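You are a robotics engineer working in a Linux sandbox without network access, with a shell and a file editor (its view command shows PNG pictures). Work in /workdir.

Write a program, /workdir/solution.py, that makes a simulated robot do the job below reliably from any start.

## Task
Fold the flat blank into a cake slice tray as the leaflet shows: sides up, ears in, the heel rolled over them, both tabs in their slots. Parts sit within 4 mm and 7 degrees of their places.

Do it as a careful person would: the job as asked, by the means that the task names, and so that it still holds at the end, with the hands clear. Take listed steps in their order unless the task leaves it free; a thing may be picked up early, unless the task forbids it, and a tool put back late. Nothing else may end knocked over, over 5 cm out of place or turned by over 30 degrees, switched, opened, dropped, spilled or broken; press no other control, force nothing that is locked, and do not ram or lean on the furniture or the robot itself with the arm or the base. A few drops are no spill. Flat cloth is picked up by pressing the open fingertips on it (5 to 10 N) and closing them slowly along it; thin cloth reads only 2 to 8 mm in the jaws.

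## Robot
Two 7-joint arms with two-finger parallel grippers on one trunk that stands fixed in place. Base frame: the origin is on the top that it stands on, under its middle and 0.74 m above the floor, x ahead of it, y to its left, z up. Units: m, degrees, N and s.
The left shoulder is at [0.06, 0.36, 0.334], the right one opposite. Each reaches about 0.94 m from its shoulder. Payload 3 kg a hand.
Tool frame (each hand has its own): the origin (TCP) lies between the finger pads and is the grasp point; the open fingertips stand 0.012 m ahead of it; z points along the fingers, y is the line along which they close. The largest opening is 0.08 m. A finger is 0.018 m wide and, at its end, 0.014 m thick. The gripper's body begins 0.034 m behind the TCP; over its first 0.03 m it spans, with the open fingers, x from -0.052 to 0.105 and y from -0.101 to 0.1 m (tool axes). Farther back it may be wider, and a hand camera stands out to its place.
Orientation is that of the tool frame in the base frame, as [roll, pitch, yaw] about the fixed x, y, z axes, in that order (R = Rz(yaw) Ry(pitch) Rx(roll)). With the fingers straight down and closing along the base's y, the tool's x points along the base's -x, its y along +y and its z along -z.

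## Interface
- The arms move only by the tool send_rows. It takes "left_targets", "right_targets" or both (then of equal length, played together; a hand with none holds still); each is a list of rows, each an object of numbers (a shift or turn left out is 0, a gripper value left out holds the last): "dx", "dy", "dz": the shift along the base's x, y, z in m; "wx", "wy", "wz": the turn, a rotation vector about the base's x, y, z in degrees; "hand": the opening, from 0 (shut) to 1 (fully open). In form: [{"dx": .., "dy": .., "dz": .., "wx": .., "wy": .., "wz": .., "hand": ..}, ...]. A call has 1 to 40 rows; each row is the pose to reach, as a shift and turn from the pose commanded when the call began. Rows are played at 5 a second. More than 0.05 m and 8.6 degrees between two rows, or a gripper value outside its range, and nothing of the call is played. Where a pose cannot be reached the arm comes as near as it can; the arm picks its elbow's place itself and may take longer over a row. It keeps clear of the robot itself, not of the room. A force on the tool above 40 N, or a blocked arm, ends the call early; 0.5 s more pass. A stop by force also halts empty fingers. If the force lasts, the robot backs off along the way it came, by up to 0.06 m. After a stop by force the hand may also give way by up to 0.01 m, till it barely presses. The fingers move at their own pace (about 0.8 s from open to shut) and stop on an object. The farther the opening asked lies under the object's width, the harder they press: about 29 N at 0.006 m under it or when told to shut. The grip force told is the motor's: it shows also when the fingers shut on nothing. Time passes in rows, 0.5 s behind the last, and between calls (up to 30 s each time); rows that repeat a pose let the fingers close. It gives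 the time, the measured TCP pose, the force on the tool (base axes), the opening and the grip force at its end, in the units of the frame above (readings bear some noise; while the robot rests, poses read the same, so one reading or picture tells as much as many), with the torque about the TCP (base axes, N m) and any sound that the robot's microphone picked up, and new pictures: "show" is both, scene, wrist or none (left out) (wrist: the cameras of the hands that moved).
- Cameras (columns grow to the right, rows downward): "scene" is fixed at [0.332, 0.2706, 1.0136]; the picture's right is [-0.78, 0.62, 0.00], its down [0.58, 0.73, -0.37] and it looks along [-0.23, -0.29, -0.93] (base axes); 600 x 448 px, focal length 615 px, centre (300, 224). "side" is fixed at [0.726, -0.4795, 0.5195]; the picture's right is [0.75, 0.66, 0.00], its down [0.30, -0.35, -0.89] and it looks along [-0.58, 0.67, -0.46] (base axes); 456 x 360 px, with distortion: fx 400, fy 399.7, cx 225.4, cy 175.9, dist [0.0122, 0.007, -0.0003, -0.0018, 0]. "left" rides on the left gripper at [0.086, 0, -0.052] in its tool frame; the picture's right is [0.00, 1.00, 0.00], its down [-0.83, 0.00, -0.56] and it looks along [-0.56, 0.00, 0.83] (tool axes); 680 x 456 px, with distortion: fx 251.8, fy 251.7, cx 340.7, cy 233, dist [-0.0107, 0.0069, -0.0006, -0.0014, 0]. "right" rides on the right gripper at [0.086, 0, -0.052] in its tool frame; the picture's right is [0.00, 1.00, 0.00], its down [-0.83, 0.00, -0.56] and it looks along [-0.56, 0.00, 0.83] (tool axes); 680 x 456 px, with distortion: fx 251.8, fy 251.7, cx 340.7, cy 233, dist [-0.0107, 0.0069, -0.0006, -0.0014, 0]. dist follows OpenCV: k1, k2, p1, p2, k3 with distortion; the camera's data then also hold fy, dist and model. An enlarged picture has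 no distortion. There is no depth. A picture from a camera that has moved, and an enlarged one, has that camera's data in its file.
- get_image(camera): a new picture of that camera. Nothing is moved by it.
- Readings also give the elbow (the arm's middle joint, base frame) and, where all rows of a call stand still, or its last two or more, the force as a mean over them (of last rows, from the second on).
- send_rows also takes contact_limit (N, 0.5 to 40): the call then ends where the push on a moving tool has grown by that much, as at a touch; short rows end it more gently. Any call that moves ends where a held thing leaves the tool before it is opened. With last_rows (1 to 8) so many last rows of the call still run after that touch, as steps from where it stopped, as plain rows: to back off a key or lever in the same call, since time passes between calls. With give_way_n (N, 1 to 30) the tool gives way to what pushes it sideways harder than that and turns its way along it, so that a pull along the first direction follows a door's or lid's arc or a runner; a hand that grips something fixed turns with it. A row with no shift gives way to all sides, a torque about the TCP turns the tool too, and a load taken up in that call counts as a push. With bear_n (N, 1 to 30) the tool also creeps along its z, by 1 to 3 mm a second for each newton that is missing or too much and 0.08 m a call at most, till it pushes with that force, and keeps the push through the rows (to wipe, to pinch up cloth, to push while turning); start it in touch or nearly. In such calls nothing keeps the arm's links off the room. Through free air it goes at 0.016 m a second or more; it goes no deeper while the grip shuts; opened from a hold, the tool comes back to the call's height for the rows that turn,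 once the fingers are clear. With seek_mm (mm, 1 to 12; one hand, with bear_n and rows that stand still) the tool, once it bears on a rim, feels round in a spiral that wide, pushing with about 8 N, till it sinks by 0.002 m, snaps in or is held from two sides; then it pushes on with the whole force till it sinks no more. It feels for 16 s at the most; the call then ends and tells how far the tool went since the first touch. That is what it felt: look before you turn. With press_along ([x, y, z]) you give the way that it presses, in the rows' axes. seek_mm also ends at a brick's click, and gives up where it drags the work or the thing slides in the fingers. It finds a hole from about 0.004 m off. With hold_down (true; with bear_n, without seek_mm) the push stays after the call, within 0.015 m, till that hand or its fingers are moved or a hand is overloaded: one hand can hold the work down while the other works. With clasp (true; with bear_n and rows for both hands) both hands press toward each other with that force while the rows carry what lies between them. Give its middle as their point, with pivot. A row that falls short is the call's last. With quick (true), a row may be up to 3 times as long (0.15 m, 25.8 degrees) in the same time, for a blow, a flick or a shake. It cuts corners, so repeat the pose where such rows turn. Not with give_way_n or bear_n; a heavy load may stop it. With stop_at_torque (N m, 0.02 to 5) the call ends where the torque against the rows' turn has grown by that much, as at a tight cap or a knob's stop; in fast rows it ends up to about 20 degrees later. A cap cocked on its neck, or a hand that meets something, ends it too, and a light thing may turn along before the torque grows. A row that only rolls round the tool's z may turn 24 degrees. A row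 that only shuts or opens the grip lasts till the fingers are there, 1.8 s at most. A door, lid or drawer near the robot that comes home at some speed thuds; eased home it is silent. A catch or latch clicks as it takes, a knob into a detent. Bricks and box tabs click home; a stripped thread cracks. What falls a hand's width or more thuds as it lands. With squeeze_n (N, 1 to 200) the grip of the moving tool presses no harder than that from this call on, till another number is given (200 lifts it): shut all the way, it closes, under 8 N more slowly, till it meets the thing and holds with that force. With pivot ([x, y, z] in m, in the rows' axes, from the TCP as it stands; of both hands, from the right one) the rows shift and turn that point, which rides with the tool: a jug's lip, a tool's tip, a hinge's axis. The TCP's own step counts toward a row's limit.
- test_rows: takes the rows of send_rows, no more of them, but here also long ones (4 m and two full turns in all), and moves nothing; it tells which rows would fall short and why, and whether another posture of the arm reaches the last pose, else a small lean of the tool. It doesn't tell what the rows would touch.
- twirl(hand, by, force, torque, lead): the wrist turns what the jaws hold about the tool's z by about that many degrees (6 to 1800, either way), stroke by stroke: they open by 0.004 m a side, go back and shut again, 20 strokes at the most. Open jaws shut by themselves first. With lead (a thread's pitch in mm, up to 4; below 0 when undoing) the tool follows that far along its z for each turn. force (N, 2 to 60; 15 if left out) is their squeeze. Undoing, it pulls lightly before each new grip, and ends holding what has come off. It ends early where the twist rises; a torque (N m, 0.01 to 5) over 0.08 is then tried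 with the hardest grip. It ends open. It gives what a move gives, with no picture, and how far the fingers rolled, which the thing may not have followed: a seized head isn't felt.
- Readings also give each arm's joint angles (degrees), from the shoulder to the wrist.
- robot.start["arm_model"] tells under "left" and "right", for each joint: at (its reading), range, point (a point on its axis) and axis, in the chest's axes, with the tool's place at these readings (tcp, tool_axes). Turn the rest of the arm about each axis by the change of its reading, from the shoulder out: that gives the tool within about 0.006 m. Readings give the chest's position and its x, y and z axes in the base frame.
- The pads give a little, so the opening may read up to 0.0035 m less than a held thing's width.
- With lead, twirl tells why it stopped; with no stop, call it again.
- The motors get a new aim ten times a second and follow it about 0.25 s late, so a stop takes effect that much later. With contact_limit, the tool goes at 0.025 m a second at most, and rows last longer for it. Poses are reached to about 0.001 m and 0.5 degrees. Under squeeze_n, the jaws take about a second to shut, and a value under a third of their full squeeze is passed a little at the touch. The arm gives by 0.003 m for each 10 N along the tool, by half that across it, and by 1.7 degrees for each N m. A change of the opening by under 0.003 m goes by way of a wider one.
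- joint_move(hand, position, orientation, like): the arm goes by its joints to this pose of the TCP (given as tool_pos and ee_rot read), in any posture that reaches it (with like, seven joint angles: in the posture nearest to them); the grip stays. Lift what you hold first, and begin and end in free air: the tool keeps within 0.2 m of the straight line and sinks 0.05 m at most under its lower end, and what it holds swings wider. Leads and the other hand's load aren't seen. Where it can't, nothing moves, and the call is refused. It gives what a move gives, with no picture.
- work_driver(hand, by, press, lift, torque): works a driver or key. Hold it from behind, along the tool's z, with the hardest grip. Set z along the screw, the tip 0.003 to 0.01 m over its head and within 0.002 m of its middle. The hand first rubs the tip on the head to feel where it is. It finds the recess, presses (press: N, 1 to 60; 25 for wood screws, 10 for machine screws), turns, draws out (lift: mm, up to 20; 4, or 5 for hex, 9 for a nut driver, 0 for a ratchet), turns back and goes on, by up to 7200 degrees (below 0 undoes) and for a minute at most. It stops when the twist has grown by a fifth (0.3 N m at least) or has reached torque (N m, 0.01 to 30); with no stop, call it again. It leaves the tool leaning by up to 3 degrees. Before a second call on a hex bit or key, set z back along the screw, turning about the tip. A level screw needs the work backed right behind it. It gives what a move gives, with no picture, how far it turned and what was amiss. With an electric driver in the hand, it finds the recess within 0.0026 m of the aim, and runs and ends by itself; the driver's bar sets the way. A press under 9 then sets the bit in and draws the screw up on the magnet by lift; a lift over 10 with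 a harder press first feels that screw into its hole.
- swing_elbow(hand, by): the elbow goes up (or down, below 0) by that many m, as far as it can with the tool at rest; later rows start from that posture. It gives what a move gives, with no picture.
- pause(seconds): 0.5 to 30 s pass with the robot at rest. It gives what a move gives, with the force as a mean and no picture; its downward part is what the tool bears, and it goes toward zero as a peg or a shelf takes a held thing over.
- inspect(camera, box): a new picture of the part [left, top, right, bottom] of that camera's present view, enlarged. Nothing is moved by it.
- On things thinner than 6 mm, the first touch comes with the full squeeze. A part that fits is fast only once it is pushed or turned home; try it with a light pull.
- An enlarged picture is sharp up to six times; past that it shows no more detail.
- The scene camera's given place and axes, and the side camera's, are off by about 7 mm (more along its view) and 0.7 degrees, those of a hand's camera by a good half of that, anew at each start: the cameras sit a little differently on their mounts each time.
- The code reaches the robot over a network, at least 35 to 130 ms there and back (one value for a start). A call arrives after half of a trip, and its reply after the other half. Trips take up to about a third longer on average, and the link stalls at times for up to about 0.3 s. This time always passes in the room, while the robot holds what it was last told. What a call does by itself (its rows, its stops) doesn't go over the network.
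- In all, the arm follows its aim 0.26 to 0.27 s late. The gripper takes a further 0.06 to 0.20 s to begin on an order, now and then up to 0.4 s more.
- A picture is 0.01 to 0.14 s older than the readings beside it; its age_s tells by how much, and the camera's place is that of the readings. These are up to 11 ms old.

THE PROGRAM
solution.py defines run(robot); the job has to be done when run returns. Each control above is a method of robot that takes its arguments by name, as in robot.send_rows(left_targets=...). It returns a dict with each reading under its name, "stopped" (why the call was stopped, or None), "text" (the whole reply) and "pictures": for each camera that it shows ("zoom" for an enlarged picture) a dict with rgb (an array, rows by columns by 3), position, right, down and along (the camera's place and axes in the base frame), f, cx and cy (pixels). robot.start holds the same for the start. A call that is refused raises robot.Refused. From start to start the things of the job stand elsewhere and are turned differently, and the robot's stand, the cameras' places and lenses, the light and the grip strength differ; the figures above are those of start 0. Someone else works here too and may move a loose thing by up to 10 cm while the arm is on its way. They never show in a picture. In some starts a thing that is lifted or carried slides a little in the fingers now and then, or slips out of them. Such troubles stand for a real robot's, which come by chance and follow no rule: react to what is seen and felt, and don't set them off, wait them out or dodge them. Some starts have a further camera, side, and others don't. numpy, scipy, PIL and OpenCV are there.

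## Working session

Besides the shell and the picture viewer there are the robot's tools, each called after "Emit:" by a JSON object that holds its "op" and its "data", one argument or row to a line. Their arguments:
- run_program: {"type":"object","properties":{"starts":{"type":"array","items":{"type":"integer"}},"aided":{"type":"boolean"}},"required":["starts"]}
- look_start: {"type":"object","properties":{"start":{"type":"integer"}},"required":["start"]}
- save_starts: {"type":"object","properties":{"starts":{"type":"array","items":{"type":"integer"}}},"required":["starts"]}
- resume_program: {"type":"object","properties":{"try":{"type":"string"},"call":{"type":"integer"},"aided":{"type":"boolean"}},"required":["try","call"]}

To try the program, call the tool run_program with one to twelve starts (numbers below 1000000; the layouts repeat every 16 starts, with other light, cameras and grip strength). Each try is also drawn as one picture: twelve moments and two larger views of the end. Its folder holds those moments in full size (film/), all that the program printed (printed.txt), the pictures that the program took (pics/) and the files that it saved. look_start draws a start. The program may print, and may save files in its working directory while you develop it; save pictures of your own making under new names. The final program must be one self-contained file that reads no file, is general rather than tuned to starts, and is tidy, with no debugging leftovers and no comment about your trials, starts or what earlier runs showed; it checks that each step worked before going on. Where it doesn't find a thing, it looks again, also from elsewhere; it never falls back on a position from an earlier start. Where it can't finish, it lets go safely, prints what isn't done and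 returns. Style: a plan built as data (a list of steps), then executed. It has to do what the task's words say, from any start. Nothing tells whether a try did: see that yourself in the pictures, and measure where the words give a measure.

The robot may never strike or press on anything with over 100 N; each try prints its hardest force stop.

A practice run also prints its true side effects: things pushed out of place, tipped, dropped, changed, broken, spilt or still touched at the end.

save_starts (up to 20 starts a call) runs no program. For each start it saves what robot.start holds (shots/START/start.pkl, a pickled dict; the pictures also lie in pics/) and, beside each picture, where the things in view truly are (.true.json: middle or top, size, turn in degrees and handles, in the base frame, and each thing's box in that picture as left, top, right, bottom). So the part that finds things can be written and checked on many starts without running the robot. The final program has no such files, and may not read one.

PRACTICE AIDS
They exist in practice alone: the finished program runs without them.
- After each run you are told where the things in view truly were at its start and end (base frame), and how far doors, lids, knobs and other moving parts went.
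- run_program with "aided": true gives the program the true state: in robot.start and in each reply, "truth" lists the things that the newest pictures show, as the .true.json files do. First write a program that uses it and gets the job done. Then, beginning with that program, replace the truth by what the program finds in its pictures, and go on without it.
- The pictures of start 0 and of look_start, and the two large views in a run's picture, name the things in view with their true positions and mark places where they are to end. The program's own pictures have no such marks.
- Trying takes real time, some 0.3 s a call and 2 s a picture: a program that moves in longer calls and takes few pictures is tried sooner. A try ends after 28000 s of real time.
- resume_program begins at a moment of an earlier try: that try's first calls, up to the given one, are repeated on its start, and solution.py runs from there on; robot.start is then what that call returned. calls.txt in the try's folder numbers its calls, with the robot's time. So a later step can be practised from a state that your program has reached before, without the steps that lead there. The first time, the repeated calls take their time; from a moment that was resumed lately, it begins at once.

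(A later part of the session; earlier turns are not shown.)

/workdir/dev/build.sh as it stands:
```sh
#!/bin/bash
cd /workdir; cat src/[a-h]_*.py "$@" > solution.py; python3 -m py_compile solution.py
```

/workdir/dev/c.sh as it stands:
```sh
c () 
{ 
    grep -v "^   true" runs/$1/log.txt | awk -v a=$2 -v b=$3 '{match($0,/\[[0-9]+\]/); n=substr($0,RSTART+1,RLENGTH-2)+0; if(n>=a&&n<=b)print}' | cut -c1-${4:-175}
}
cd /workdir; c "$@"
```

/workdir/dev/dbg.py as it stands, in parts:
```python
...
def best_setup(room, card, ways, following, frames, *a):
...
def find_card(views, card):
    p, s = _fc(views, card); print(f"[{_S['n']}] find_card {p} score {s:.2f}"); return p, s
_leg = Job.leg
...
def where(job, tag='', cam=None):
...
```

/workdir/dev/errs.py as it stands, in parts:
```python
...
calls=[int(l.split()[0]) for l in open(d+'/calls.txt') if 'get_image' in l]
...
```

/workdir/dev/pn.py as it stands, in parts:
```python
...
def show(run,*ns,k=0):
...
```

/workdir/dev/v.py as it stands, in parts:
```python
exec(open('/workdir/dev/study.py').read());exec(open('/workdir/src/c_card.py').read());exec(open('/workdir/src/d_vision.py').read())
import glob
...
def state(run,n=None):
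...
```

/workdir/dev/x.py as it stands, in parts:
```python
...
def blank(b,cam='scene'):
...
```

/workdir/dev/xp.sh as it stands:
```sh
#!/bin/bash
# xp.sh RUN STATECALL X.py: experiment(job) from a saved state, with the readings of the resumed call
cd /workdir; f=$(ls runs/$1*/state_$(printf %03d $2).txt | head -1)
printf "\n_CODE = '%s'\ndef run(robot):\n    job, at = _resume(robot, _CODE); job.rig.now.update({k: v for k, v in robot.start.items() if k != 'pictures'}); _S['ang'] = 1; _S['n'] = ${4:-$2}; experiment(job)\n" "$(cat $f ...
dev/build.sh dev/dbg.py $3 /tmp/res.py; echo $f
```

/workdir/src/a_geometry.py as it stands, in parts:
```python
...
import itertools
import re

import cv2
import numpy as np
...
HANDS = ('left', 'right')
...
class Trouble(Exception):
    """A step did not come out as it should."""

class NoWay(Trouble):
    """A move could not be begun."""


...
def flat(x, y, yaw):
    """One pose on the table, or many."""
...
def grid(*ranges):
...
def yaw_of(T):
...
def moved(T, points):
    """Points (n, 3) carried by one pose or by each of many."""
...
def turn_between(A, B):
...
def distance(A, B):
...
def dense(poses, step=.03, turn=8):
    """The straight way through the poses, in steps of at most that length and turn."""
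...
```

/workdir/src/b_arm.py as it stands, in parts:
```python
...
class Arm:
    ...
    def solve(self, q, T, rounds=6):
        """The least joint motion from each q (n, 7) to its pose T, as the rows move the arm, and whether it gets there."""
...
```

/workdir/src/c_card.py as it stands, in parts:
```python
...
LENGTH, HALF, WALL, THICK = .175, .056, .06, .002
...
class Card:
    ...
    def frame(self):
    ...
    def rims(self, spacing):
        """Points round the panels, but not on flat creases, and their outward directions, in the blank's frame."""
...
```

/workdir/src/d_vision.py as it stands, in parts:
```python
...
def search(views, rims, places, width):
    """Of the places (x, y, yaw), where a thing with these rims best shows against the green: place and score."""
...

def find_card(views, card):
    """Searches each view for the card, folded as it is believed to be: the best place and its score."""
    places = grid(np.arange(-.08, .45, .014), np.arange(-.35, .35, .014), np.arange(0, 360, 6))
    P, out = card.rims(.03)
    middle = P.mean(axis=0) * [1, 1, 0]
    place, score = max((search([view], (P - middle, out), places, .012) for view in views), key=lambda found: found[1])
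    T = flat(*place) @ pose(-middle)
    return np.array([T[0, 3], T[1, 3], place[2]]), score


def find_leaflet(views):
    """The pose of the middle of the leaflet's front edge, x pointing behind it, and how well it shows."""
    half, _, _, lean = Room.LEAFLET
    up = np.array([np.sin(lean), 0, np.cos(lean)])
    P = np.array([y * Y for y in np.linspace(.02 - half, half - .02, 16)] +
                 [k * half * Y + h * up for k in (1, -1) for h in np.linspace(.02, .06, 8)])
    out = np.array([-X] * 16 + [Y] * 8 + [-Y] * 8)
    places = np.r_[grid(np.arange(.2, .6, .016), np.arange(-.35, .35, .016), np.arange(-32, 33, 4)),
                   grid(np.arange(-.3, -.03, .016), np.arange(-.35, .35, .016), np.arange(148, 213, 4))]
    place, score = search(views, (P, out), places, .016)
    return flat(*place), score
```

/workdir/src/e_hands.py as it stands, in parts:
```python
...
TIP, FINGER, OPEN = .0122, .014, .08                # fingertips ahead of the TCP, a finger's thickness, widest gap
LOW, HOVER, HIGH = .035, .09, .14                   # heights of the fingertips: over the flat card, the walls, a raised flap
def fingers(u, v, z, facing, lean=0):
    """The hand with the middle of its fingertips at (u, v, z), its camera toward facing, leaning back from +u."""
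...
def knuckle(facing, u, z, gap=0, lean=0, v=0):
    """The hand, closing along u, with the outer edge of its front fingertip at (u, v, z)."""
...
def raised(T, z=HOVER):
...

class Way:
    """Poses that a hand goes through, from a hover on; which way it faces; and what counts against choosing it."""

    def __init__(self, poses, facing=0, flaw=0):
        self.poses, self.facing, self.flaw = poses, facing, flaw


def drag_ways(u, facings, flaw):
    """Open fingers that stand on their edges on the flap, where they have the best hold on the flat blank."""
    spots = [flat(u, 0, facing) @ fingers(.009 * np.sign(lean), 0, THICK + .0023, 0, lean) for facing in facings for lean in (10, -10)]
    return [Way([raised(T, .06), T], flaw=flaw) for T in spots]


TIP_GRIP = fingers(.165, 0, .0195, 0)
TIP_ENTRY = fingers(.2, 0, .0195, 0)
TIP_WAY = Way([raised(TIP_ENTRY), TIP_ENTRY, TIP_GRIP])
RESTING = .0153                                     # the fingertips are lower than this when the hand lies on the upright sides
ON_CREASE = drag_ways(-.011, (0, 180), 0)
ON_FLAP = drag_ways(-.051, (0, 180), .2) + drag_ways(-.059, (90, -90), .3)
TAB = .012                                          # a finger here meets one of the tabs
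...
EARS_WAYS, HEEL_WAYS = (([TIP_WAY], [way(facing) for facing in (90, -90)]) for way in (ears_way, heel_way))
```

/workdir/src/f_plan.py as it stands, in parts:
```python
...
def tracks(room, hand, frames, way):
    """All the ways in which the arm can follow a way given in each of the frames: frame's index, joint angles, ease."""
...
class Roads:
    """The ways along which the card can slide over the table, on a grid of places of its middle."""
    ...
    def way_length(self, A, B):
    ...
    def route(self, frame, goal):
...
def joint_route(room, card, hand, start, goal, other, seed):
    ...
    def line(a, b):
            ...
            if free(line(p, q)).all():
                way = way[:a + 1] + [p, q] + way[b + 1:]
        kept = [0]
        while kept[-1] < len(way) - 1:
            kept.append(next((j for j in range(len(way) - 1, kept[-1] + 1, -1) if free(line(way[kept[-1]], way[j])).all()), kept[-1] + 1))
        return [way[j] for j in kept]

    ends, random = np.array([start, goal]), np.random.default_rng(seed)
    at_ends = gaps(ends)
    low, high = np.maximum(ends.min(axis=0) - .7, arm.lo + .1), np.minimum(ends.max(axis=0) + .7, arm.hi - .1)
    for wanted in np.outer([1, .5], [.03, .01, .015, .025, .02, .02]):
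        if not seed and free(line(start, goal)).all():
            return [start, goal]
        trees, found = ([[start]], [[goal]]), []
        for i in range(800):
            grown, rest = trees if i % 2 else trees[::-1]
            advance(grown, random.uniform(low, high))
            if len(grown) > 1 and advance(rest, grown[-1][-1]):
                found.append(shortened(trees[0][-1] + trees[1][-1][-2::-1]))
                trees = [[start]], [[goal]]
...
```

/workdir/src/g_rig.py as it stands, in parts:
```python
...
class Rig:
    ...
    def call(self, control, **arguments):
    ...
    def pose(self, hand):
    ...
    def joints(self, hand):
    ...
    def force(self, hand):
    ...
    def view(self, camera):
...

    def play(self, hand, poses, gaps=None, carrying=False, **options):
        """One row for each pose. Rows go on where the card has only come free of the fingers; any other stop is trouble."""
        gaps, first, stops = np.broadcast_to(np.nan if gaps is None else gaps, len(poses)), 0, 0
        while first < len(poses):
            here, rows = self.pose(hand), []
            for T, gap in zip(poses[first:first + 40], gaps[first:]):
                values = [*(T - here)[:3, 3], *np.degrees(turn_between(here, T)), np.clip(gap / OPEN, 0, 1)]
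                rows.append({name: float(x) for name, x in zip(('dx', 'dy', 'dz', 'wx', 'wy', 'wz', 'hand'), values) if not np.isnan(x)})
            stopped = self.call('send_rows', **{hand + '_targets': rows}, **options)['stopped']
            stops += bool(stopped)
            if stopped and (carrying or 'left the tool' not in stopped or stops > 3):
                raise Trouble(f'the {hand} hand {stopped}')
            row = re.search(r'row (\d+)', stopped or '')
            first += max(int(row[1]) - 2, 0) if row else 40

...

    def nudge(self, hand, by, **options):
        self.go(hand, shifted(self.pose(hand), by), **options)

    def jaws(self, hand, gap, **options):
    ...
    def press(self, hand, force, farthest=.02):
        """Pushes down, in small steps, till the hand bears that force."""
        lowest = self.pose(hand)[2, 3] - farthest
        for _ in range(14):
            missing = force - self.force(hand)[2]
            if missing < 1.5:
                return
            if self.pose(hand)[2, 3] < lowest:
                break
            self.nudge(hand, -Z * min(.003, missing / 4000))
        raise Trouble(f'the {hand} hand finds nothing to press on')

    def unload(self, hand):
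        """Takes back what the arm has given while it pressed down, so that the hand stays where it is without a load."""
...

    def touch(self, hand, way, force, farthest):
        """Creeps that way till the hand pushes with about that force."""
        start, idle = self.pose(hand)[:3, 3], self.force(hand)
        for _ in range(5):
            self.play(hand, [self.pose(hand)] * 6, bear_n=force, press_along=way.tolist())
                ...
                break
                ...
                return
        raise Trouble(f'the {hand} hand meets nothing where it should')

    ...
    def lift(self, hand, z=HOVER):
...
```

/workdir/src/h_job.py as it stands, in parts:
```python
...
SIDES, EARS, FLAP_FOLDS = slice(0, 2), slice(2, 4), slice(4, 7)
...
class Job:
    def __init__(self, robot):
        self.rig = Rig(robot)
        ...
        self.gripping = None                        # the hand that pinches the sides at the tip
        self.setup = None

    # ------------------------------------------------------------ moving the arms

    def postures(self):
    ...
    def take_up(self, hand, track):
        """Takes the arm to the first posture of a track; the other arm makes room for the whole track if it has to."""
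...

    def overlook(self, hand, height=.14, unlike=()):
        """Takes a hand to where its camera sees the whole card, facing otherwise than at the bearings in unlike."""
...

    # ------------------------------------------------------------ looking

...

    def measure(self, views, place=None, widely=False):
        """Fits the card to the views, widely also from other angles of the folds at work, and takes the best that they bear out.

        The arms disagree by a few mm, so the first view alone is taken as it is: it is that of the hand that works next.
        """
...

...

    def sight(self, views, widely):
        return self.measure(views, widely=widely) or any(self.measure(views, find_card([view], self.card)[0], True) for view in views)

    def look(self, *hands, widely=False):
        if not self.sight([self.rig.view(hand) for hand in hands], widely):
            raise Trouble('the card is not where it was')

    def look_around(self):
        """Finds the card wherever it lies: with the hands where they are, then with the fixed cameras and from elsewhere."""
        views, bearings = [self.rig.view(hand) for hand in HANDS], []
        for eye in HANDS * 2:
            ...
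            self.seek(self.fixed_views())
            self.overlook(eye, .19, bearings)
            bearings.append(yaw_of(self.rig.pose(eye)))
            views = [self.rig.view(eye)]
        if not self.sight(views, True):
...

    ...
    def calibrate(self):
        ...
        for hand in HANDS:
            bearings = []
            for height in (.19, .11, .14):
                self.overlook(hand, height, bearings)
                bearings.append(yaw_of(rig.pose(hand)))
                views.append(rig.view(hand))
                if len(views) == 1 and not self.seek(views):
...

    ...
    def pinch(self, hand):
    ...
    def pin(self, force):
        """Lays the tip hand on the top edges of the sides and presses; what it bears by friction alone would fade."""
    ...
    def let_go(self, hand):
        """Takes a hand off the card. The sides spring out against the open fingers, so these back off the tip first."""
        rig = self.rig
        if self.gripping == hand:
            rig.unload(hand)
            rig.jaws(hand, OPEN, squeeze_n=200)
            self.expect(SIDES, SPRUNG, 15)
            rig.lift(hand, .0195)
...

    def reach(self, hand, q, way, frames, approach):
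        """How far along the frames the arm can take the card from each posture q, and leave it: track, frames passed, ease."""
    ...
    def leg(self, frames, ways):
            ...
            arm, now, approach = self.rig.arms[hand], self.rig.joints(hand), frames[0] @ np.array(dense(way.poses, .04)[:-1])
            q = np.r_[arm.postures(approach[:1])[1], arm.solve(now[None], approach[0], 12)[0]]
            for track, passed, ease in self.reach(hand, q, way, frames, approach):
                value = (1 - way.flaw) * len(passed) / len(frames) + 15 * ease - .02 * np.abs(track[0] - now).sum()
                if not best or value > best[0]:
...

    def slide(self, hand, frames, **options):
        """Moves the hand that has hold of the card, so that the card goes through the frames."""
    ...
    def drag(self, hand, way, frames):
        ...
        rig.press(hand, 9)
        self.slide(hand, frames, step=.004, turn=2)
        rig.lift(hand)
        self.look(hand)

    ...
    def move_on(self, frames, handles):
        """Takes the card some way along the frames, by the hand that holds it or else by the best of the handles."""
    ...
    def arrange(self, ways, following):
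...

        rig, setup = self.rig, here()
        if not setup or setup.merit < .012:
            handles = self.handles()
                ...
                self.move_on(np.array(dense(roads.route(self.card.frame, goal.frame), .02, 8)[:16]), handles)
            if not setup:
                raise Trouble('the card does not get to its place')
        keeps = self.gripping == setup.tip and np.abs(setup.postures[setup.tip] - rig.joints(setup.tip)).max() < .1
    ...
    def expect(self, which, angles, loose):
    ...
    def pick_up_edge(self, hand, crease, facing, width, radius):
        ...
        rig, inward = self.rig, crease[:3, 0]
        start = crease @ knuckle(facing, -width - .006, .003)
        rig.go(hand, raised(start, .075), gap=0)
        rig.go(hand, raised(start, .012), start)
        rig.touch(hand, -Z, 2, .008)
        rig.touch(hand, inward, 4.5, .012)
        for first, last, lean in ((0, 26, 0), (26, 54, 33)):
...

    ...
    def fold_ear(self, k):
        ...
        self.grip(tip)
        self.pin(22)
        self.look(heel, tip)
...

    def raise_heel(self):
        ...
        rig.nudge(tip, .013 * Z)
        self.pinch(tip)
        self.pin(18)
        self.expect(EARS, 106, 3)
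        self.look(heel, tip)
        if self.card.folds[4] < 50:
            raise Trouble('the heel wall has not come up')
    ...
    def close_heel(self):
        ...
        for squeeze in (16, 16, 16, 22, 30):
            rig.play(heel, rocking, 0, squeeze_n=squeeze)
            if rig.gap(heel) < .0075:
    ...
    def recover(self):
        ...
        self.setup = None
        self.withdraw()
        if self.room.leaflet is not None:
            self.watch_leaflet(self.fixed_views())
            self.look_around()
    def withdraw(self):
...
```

View /workdir/view/a.png

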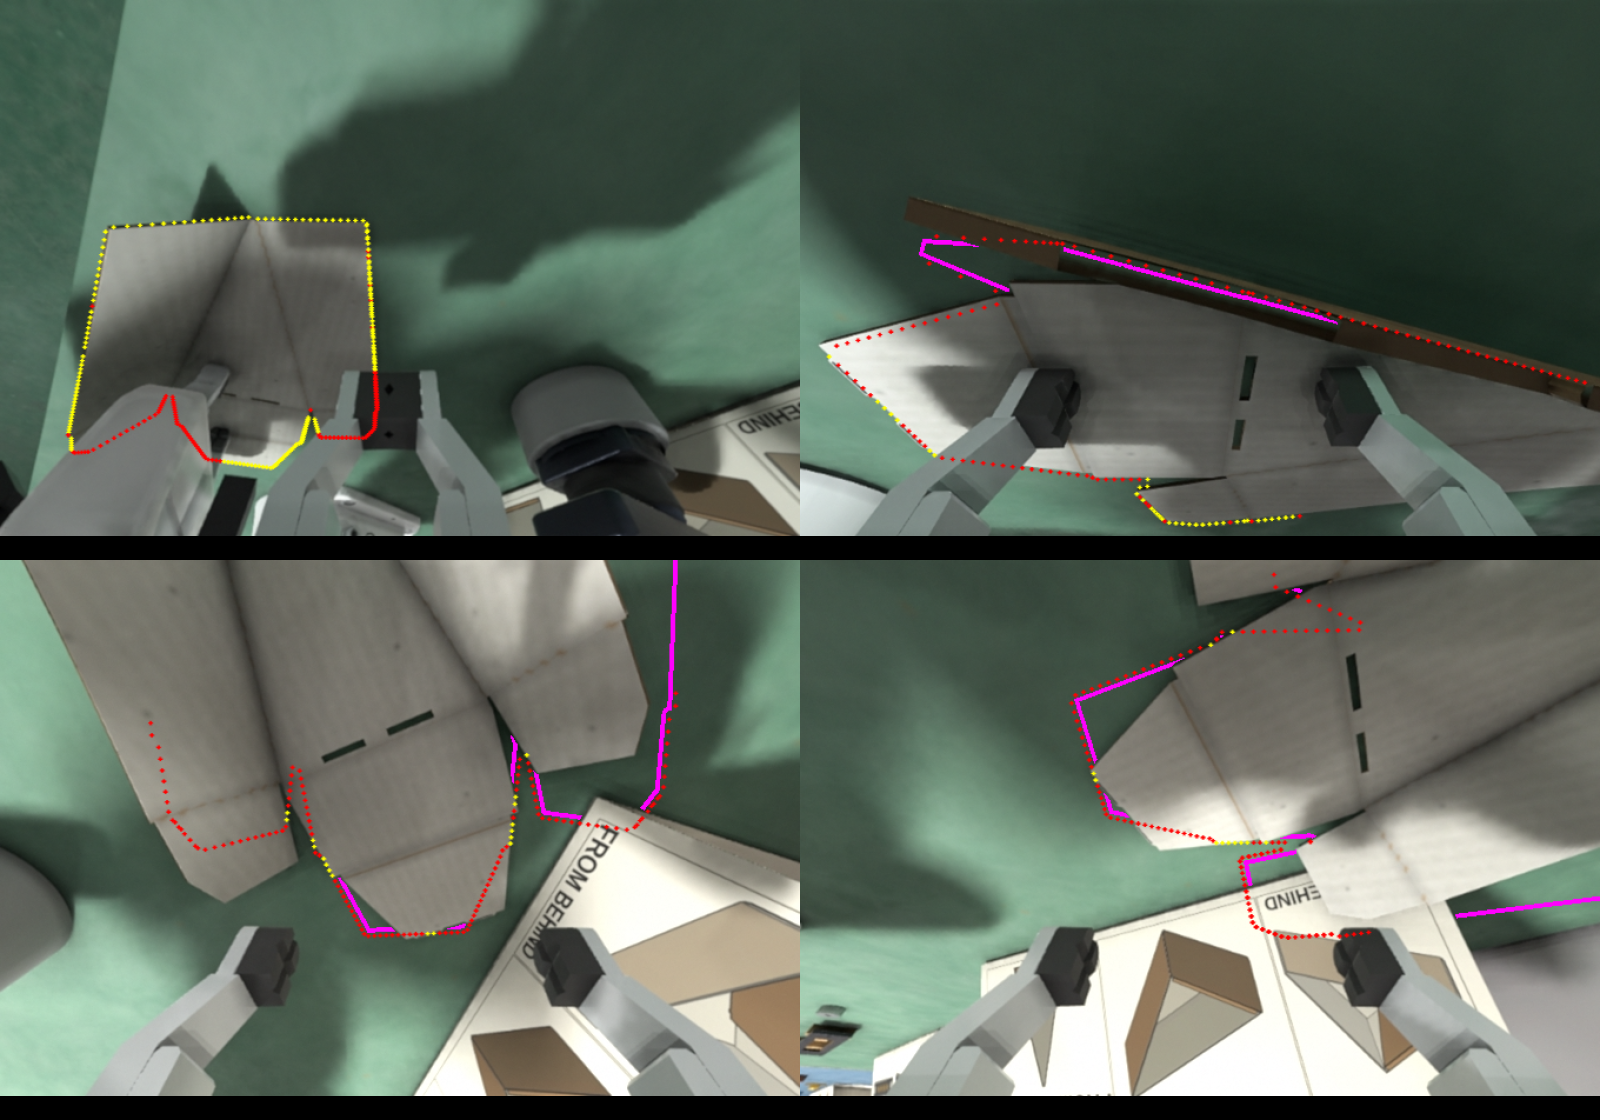

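```bash
cd /workdir; cat > dev/x2.py <<'E'
def experiment(job):
    rig = job.rig; hand = 'left'
    where(job, 'stop', 'right'); where(job, 'stop', 'left')
    rig.lift('right'); where(job, 'heel lifted', 'left')
    rig.unload(hand); rig.jaws(hand, OPEN, squeeze_n=200); where(job, 'open', 'left')
    rig.lift(hand, .0195); where(job, 'up', 'left')
    for _ in range(5):
        rig.nudge(hand, job.card.frame[:3, 0] * .012); where(job, 'back', 'left')
    rig.lift(hand); where(job, 'lifted', 'left')
E
ls runs/059_start3/state*; dev/xp.sh 059_start3 266 dev/x2.py 268
```

```text
runs/059_start3/state_000.txt
runs/059_start3/state_003.txt
runs/059_start3/state_022.txt
runs/059_start3/state_072.txt
runs/059_start3/state_109.txt
runs/059_start3/state_138.txt
runs/059_start3/state_167.txt
runs/059_start3/state_192.txt
runs/059_start3/state_200.txt
runs/059_start3/state_215.txt
runs/059_start3/state_266.txt
runs/059_start3/state_266.txt
```

Emit:
{"op": "resume_program", "data": {
  "try": "059_start3",
  "call": 268,
  "aided": true
}}

```text
start 3: the program ran to its end; ended at 593 s after 20 calls; force stops 3, the hardest at 43 N; side effects: slice inner is still touched; picture: runs/061_start3/film.png
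truly, at the start (base frame, m): cake slice blank middle [0.17, -0.032, 0.001], turned 68.0 degrees; leaflet middle [0.504, 0.01, 0.133], turned -89.0 degrees; cake slice blank inner wall middle [0.338, -0.098, 0.001], turned to -0.0 degrees (shut 90.0, open 0.0); cake slice blank left ear middle [0.228, -0.152, 0.001], turned to -0.0 degrees (shut 107.0, open 0.0); cake slice blank wall top middle [0.31, -0.087, 0.001], turned to -0.0 degrees (shut 90.0, open 0.0); cake slice blank right ear middle [0.295, 0.016, 0.001], turned to -0.0 degrees (shut 107.0, open 0.0); cake slice blank heel wall middle [0.28, -0.075, 0.001], turned to -0.0 degrees (shut 90.0, open 0.0); letter y block middle [0.15, -0.49, 0.012], turned 93.0 degrees
truly, at the end (base frame, m): cake slice blank middle [0.313, 0.138, 0.001], turned 9.0 degrees; cake slice blank inner wall middle [0.325, 0.059, 0.076], turned to 7.8 degrees (shut 90.0, open 0.0); cake slice blank wall top middle [0.329, 0.034, 0.06], turned to 67.2 degrees (shut 90.0, open 0.0); cake slice blank heel wall middle [0.327, 0.042, 0.03], turned to 71.3 degrees (shut 90.0, open 0.0); cake slice blank left ear middle [0.275, 0.046, 0.038], turned to 93.1 degrees (shut 107.0, open 0.0); cake slice blank right ear middle [0.377, 0.062, 0.038], turned to 92.8 degrees (shut 107.0, open 0.0); cake slice blank left side middle [0.269, 0.137, 0.027], turned to 59.1 degrees (shut 90.0, open 0.0); cake slice blank right side middle [0.355, 0.151, 0.027], turned to 58.5 degrees (shut 90.0, open 0.0); leaflet middle [0.511, 0.01, 0.133], turned -88.0 degrees
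truly, parts that move: cake slice blank inner wall turns from 90 (shut) to 0 (open) degrees: -0 at the start, -0 to 17.1 on the way, 7.8 at the end; cake slice blank left ear turns from 107 (shut) to 0 (open) degrees: -0 at the start, -0 to 107 on the way, 93.1 at the end; cake slice blank wall top turns from 90 (shut) to 0 (open) degrees: -0 at the start, -0.3 to 85.5 on the way, 67.2 at the end; cake slice blank right ear turns from 107 (shut) to 0 (open) degrees: -0 at the start, -0 to 107.3 on the way, 92.8 at the end; cake slice blank heel wall turns from 90 (shut) to 0 (open) degrees: -0 at the start, -0.1 to 89.8 on the way, 71.3 at the end; cake slice blank left side turns from 90 (shut) to 0 (open) degrees: -0 at the start, -0 to 118.5 on the way, 59.1 at the end; cake slice blank right side turns from 90 (shut) to 0 (open) degrees: -0 at the start, -0 to 118.4 on the way, 58.5 at the end
[269] where stop: heel [ 1.3 -2. ] tip [1.2 0.9] yaw 1 [ 90.  92. 107. 107.  90.  72.   8.] tilt 0
[270] where stop: heel [ 1.3 -2. ] tip [1.2 0.9] yaw 1 [ 90.  92. 107. 107.  90.  72.   8.] tilt 0
[272] where heel lifted: heel [ 1.3 -2. ] tip [1.2 0.9] yaw 1 [ 90.  92. 106. 107.  75.  65.   7.] tilt 0
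[274] where open: heel [ 1.3 -2. ] tip [1.2 0.9] yaw 1 [59. 59. 95. 94. 74. 66.  8.] tilt 0
[276] where up: heel [ 1.3 -2. ] tip [1.2 0.9] yaw 1 [59. 59. 95. 94. 74. 66.  8.] tilt 0
[278] where back: heel [ 1.3 -2. ] tip [1.2 0.9] yaw 1 [59. 59. 94. 94. 73. 66.  8.] tilt 0
[280] where back: heel [ 2.3 -2.1] tip [2.2 0.8] yaw 1 [59. 59. 94. 94. 73. 66.  8.] tilt 0
[282] where back: heel [ 2.3 -2.1] tip [2.2 0.8] yaw 1 [59. 59. 94. 94. 73. 66.  8.] tilt 0
[284] where back: heel [ 3.3 -2.3] tip [3.2 0.6] yaw 1 [59. 59. 94. 94. 72. 67.  8.] tilt 0
[286] where back: heel [ 3.3 -2.3] tip [3.2 0.6] yaw 1 [59. 58. 94. 93. 72. 67.  8.] tilt 0
[288] where lifted: heel [ 4.2 -2.4] tip [4.2 0.5] yaw 1 [59. 58. 93. 93. 71. 67.  8.] tilt 0
```

```bash
cd /workdir; grep -v "^   true" runs/061*/log.txt | cut -c1-150; dev/m.py 061 3 600 0 1 2 3 4 5
```

```text
where stop: heel [ 1.3 -2. ] tip [1.2 0.9] yaw 1 [ 90.  92. 107. 107.  90.  72.   8.] tilt 0
where stop: heel [ 1.3 -2. ] tip [1.2 0.9] yaw 1 [ 90.  92. 107. 107.  90.  72.   8.] tilt 0
  [271] send r n2 p 16.2 -0.5 90.3 F -1.0 0.2 0.8 g 31.8/0
where heel lifted: heel [ 1.3 -2. ] tip [1.2 0.9] yaw 1 [ 90.  92. 106. 107.  75.  65.   7.] tilt 0
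  [273] send l n5 p 167.2 1.0 14.2 F 0.2 0.5 0.2 g 79.8/0
where open: heel [ 1.3 -2. ] tip [1.2 0.9] yaw 1 [59. 59. 95. 94. 74. 66.  8.] tilt 0
  [275] send l n1 p 166.7 0.0 19.6 F 0.9 -0.4 -0.4 g 79.8/0
where up: heel [ 1.3 -2. ] tip [1.2 0.9] yaw 1 [59. 59. 95. 94. 74. 66.  8.] tilt 0
  [277] send l n1 p 178.2 0.9 20.2 F -0.4 1.2 -0.3 g 79.8/0
where back: heel [ 1.3 -2. ] tip [1.2 0.9] yaw 1 [59. 59. 94. 94. 73. 66.  8.] tilt 0
  [279] send l n1 p 189.5 0.8 19.9 F 0.5 -0.5 0.1 g 79.8/0
where back: heel [ 2.3 -2.1] tip [2.2 0.8] yaw 1 [59. 59. 94. 94. 73. 66.  8.] tilt 0
  [281] send l n1 p 202.0 1.4 21.0 F -0.3 0.2 0.4 g 79.8/0
where back: heel [ 2.3 -2.1] tip [2.2 0.8] yaw 1 [59. 59. 94. 94. 73. 66.  8.] tilt 0
  [283] send l n1 p 213.7 1.7 19.6 F 0.6 0.1 -0.4 g 79.8/0
where back: heel [ 3.3 -2.3] tip [3.2 0.6] yaw 1 [59. 59. 94. 94. 72. 67.  8.] tilt 0
  [285] send l n1 p 226.2 1.3 19.5 F 0.0 -0.4 0.0 g 79.8/0
where back: heel [ 3.3 -2.3] tip [3.2 0.6] yaw 1 [59. 58. 94. 93. 72. 67.  8.] tilt 0
  [287] send l n3 p 226.3 -0.3 90.4 F 0.1 0.3 -0.2 g 79.8/0
where lifted: heel [ 4.2 -2.4] tip [4.2 0.5] yaw 1 [59. 58. 93. 93. 71. 67.  8.] tilt 0
/workdir/runs/061_start3 ['306_right.png', '307_left.png', '309_left.png', '311_left.png', '313_left.png', '315_left.png']
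```

View /workdir/view/a.png

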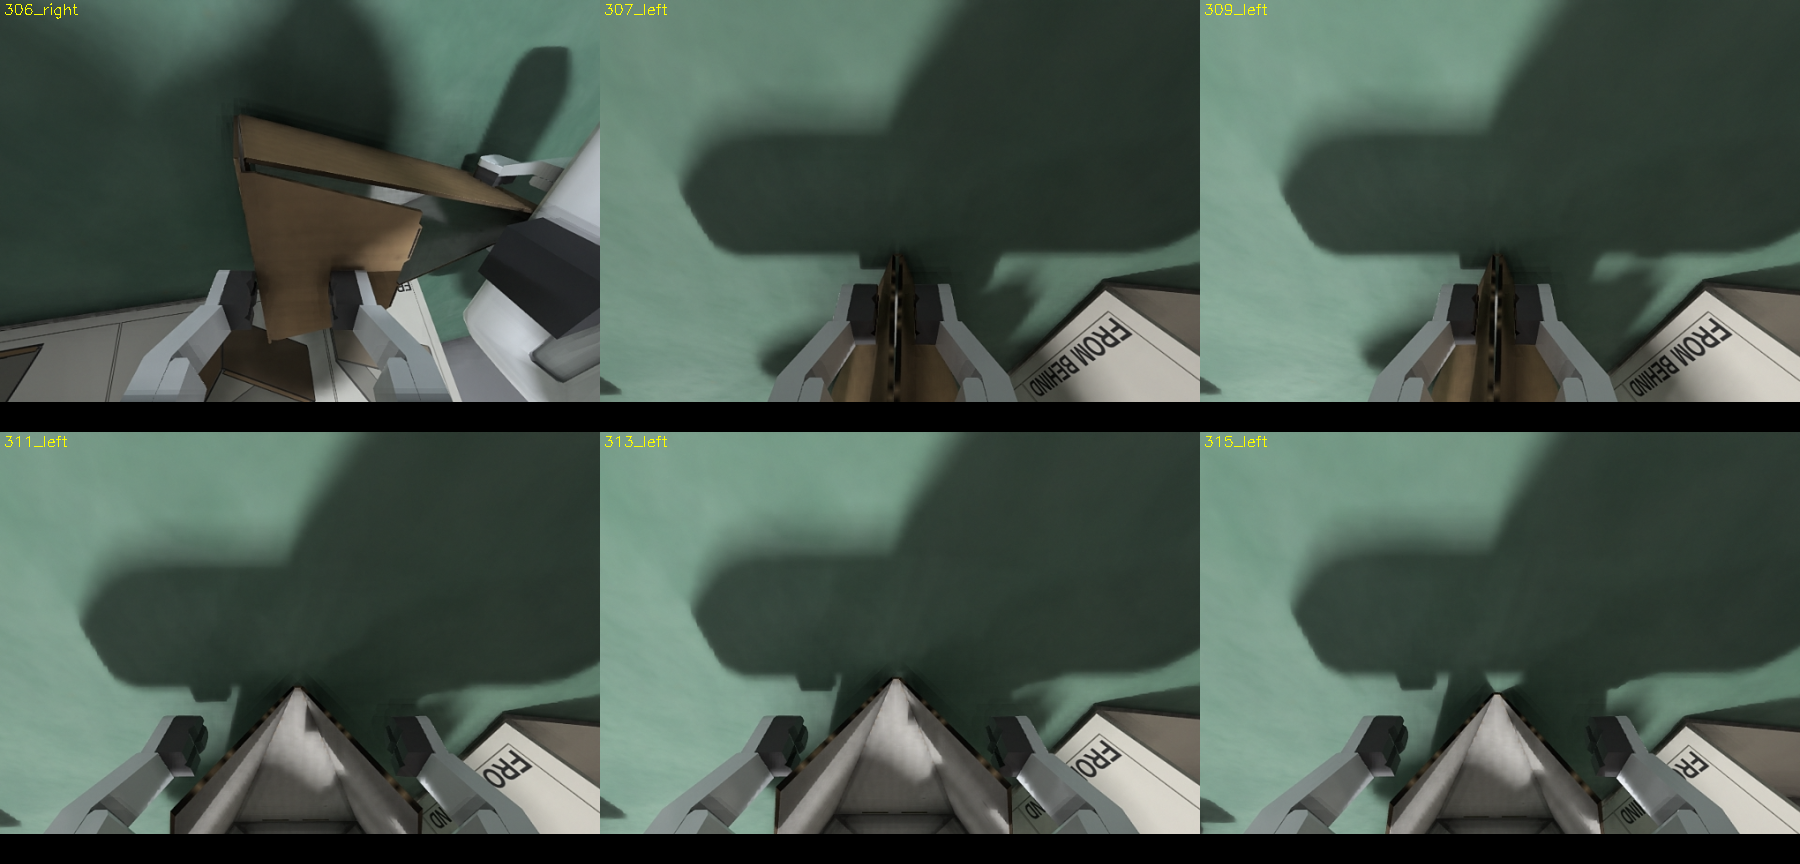

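```bash
cd /workdir
cat > dev/ed.py <<'E'
def sub(f,a,b):
    f='/workdir/src/'+next(n for n in __import__('os').listdir('/workdir/src') if n.startswith(f) and n.endswith('.py'))
    s=open(f).read(); assert s.count(a)==1,(f,a,s.count(a)); open(f,'w').write(s.replace(a,b))
def cut(f,a,b,new):
    f='/workdir/src/'+next(n for n in __import__('os').listdir('/workdir/src') if n.startswith(f) and n.endswith('.py'))
    s=open(f).read(); i=s.index(a); j=s.index(b,i+1) if b else len(s); open(f,'w').write(s[:i]+new+s[j:])
E
grep -c "def skim" src/g_rig.py; grep -c "def adrift" src/d_vision.py; grep -n "swing\b" src/*.py | head
python3 - <<'E'
exec(open('/workdir/dev/ed.py').read())
# rig
cut('g',"    def play(self","    def nudge(",'''    def play(self, hand, poses, gaps=None, carrying=False, jolts=0, **options):
        """One row for each pose. The rows go on where the card has only come free of the fingers, and after so many jolts."""
        gaps, first, releases = np.broadcast_to(np.nan if gaps is None else gaps, len(poses)), 0, 0 if carrying else 3
        while first < len(poses):
            here, rows = self.pose(hand), []
            for T, gap in zip(poses[first:first + 40], gaps[first:]):
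                values = [*(T - here)[:3, 3], *np.degrees(turn_between(here, T)), np.clip(gap / OPEN, 0, 1)]
                rows.append({name: float(x) for name, x in zip(('dx', 'dy', 'dz', 'wx', 'wy', 'wz', 'hand'), values) if not np.isnan(x)})
            stopped = self.call('send_rows', **{hand + '_targets': rows}, **options)['stopped'] or ''
            releases, jolts = releases - ('left the tool' in stopped), jolts - (bool(stopped) and 'left the tool' not in stopped)
            if min(releases, jolts) < 0:
                raise Stopped(f'the {hand} hand {stopped}')
            row = re.search(r'row (\\d+)', stopped)
            first += max(int(row[1]) - 2, 0) if row else 40

    def go(self, hand, *poses, gap=None, step=.025, turn=6, **options):
        """Straight through the poses."""
        self.play(hand, dense([self.pose(hand), *poses], step, turn)[1:], gap, **options)
        if max(np.divide(distance(self.pose(hand), poses[-1]), [.012, 6])) > 1:
            raise Trouble(f'the {hand} hand falls short of its way')

    def trace(self, hand, frame, facing, points):
        """Leads the knuckle slowly through points (u, z, gap, lean, v) of a frame, from the first one on."""
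        rows = np.vstack([np.linspace(a, b, int(np.max(np.abs(np.subtract(b, a)) / [.003, .003, .008, 3, .003])) + 2)[1:]
                          for a, b in zip(points, points[1:])])
        self.play(hand, [frame @ knuckle(facing, *row) for row in rows], rows[:, 2])

''')
sub('g',"self.nudge(hand, -Z * min(.003, missing / 4000))","self.nudge(hand, -Z * min(.003, missing / 4000), jolts=1)")
sub('g',"for _ in range(14):","for _ in range(20):")
sub('g',"""    def touch(self""",'''    def skim(self, hand, T):
        """Lowers the fingertips to within a mm of the table, over the pose T, but not onto it: there they would judder."""
        self.go(hand, raised(T, .004))
        self.go(hand, raised(T, .001))
        for _ in range(6):
            if self.force(hand)[2] > 1.8:
                self.nudge(hand, .0006 * Z)
            elif self.pose(hand)[2, 3] > TIP + .00105:
                self.nudge(hand, -.0005 * Z)

    def touch(self''')
sub('g',"meets nothing where it should","does not meet the edge of the card")
sub('a','''class NoWay(Trouble):''','''class Stopped(Trouble):
    """A move was stopped on its way."""


class NoWay(Trouble):''')
# hands
cut('e',"class Way:","TIP_GRIP =",'''class Way:
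    """Poses that a hand goes through, from a hover on; which way it faces; and what counts against choosing it.

    Where it takes hold of the card, swing is how far it may turn the card before it looks again.
    """

    def __init__(self, poses, facing=0, flaw=0, swing=180):
        self.poses, self.facing, self.flaw, self.swing = poses, facing, flaw, swing


def drag_ways(u, facings, flaw, swing):
    """Open fingers that stand on their edges on the flap, where they have the best hold on the flat blank."""
    spots = [flat(u, 0, facing) @ fingers(.009 * np.sign(lean), 0, THICK + .0023, 0, lean) for facing in facings for lean in (10, -10)]
    return [Way([raised(T, .06), T], flaw=flaw, swing=swing) for T in spots]


''')
sub('e',"drag_ways(-.011, (0, 180), 0)","drag_ways(-.011, (0, 180), 0, 90)")
sub('e',"drag_ways(-.051, (0, 180), .2) + drag_ways(-.059, (90, -90), .3)","drag_ways(-.051, (0, 180), .25, 45) + drag_ways(-.059, (90, -90), .4, 35)")
# plan
sub('f',"""    at_ends = gaps(ends)
""","""    at_ends = gaps(ends)
    if not seed and np.abs(goal - start).max() < .8 and (gaps(line(start, goal)) > np.minimum(at_ends.min(axis=0), .015) - .002).all():
        return [start, goal]
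""")
sub('f',"np.outer([1, .5], [.03,","np.outer([1, .5, .25], [.03,")
# vision
cut('d',"def find_card(","def find_leaflet",'''def find_card(views, card, nearby=False):
    """Searches each view for the card, folded as it is believed to be, nearby or anywhere: the best place and its score."""
    P, out = card.rims(.03)
    middle = P.mean(axis=0) * [1, 1, 0]
    places = grid(np.arange(-.08, .45, .014), np.arange(-.35, .35, .014), np.arange(0, 360, 6))
    if nearby:
        near = np.linspace(-.06, .06, 13)
        places = grid(near, near, np.arange(-28, 29, 4)) + np.r_[moved(card.frame, middle[None])[0, :2], card.state[2]]
    place, score = max((search([view], (P - middle, out), places, .012) for view in views), key=lambda found: found[1])
    T = flat(*place) @ pose(-middle)
    return np.array([T[0, 3], T[1, 3], place[2]]), score


''')
# job
cut('h',"    def overlook(self","    # ------------------------------------------------------------ looking",'''    def overlook(self, hand, height, earlier):
        """Takes a hand to where its camera sees the whole card, and notes that pose, which is unlike the earlier ones."""
        middle = moved(self.card.frame, Roads.MIDDLE[None])[0]
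        ahead, aside, bearing = grid(np.arange(-.03, .13, .03), np.arange(-.12, .13, .04), np.arange(0, 360, 30)).T
        frames = flat(0 * bearing + middle[0], middle[1], bearing) @ flat(ahead, aside, 0)
        owner, track, ease = tracks(self.room, hand, frames, [fingers(0, 0, height, 0)])
        if not len(owner):
            raise Trouble(f'the {hand} hand cannot get over the card')
        value = ease - .004 * np.abs(track[:, 0] - self.rig.joints(hand)) @ [1, 1, 1, 1, 1, 1, .2]
        value -= (.03 if earlier else .15) * np.hypot(ahead - .03, aside)[owner]
        for T in earlier:
            value += 2e-4 * np.minimum(np.abs((bearing[owner] - yaw_of(T) + 180) % 360 - 180), 90)
            value += .15 * np.linalg.norm((frames[owner] - T)[:, :2, 3], axis=1)
        self.take_up(hand, track[value.argmax()])
        earlier.append(self.rig.pose(hand))

''')
sub('h',"""        The arms disagree by a few mm, so the first view alone is taken as it is: it is that of the hand that works next.""","""        The first view is that of the hand that works next; the others may shift a little to agree with it.""")
cut('h',"    def sight(self","    def look(self",'''    def sight(self, views, widely):
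        """Measures the card where it is believed to be, else nearby, else wherever one of the views shows it."""
        if self.measure(views, widely=widely) or self.measure(views[:1], widely=True):
            return True
        return any(self.measure([view], find_card([view], self.card, nearby)[0], True) for nearby in (True, False) for view in views)

''')
sub('h',"""        views, bearings = [self.rig.view(hand) for hand in HANDS], []""","""        views, earlier = [self.rig.view(hand) for hand in HANDS], []""")
sub('h',"""            self.overlook(eye, .19, bearings)
            bearings.append(yaw_of(self.rig.pose(eye)))
""","""            self.overlook(eye, .19, earlier)
""")
sub('h',"""            bearings = []
            for height in (.19, .11, .14):
                self.overlook(hand, height, bearings)
                bearings.append(yaw_of(rig.pose(hand)))
""","""            earlier = []
            for height in (.19, .12, .15):
                self.overlook(hand, height, earlier)
""")
sub('h','''        """Takes a hand off the card. The sides spring out against the open fingers, so these back off the tip first."""
        rig = self.rig
        if self.gripping == hand:
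''','''        """Takes a hand off the card. The sides spring out against the open fingers, so these back off the tip first."""
        rig = self.rig
        if self.setup and hand == self.setup.heel and self.setup.ways is HEEL_WAYS:
            rig.lift(hand, HIGH)
        if self.gripping == hand:
''')
sub('h',"""        self.setup = None
        self.withdraw()
""","""        self.withdraw()
        self.setup = None
""")
sub('h',"""            q = np.r_[arm.postures(approach[:1])[1], arm.solve(now[None], approach[0], 12)[0]]
            for track, passed, ease in self.reach(hand, q, way, frames, approach):""","""            q = np.r_[arm.postures(approach[:1])[1], arm.solve(now[None], approach[0], 12)[0]]
            within = np.cumprod([distance(T, frames[0])[1] < way.swing for T in frames]).sum()
            for track, passed, ease in self.reach(hand, q, way, frames[:within], approach):""")
sub('h',"""        self.slide(hand, frames, step=.004, turn=2)
        rig.lift(hand)
""","""        with suppress(Stopped):
            self.slide(hand, frames, step=.004, turn=2)
        rig.lift(hand)
""")
sub('a',"import re\n","import re\nfrom contextlib import suppress\n")
cut('h',"        if not setup or setup.merit < .012:","            if not setup:\n",'''        if not setup or setup.merit < (.012 if following else .007):
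            handles = self.handles()
            roads = Roads(self.room, self.card, [way.poses[-1] for way in handles])
            costs = np.r_[0, .003 + .012 * roads.costs(self.card.frame)[0]]
            goal = best_setup(self.room, self.card, ways, following, np.r_[self.card.frame[None], roads.frames], costs, self.postures())
            if not goal and not setup:
                raise Trouble('there is no place where both hands can work')
            for _ in range(40 if goal else 0):
                left = roads.way_length(self.card.frame, goal.frame)
                if setup and (setup.merit > goal.merit - .003 or left < .006):
                    break
                self.move_on(np.array(dense(roads.route(self.card.frame, goal.frame), .02, 8)[:16]), handles)
                setup = here() if roads.way_length(self.card.frame, goal.frame) < .05 else None
''')
sub('h',"""        start = crease @ knuckle(facing, -width - .006, .003)
        rig.go(hand, raised(start, .075), gap=0)
        rig.go(hand, raised(start, .012), start)
        rig.touch(hand, -Z, 2, .008)
""","""        start = crease @ knuckle(facing, -width - .005, .075)
        rig.go(hand, start, gap=0)
        rig.skim(hand, start)
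""")
sub('h',"""        self.pinch(tip)
        self.pin(18)
        self.expect(EARS, 106, 3)
""","""        self.pinch(tip)
        rig.jaws(tip, rig.gap(tip) + .0045)         # sides that lean in at all would bar the inner wall
        self.pin(18)
        self.expect(slice(0, 4), (88, 88, 106, 106), 3)
""")
sub('h',"rig.play(heel, rocking, 0, squeeze_n=squeeze)","rig.play(heel, rocking, 0, jolts=1, squeeze_n=squeeze)")
sub('h',"self.pin(22)","self.pin(20)")
E
sed -i 's/^def find_card(views, card):/def find_card(views, card, *a):/; s/p, s = _fc(views, card);/p, s = _fc(views, card, *a);/' dev/dbg.py
dev/build.sh dev/dbg.py dev/twice.py; sed -n '/def arrange/,/self.setup = setup/p' src/h_job.py
```

```text
0
1
    def arrange(self, ways, following):
        """Moves the card to a place where both hands can work along these ways, and takes the arms there."""
        def here():
            return best_setup(self.room, self.card, ways, following, self.card.frame[None], np.zeros(1), self.postures(), self.gripping)

        rig, setup = self.rig, here()
        if not setup or setup.merit < (.012 if following else .007):
            handles = self.handles()
            roads = Roads(self.room, self.card, [way.poses[-1] for way in handles])
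            costs = np.r_[0, .003 + .012 * roads.costs(self.card.frame)[0]]
            goal = best_setup(self.room, self.card, ways, following, np.r_[self.card.frame[None], roads.frames], costs, self.postures())
            if not goal and not setup:
                raise Trouble('there is no place where both hands can work')
            for _ in range(40 if goal else 0):
                left = roads.way_length(self.card.frame, goal.frame)
                if setup and (setup.merit > goal.merit - .003 or left < .006):
                    break
                self.move_on(np.array(dense(roads.route(self.card.frame, goal.frame), .02, 8)[:16]), handles)
                setup = here() if roads.way_length(self.card.frame, goal.frame) < .05 else None
            if not setup:
                raise Trouble('the card does not get to its place')
        keeps = self.gripping == setup.tip and np.abs(setup.postures[setup.tip] - rig.joints(setup.tip)).max() < .1
        self.let_go(setup.heel)
        if not keeps:
            self.take_up(setup.tip, setup.postures[setup.tip][None])
        rig.travel(self.room, self.card, setup.heel, setup.postures[setup.heel])
        self.look(setup.heel, setup.tip)
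        if max(np.divide(distance(self.card.frame, setup.frame), [.012, 6])) > 1:
            raise Trouble('the card is not where the hands expect it')
        self.setup = setup
```

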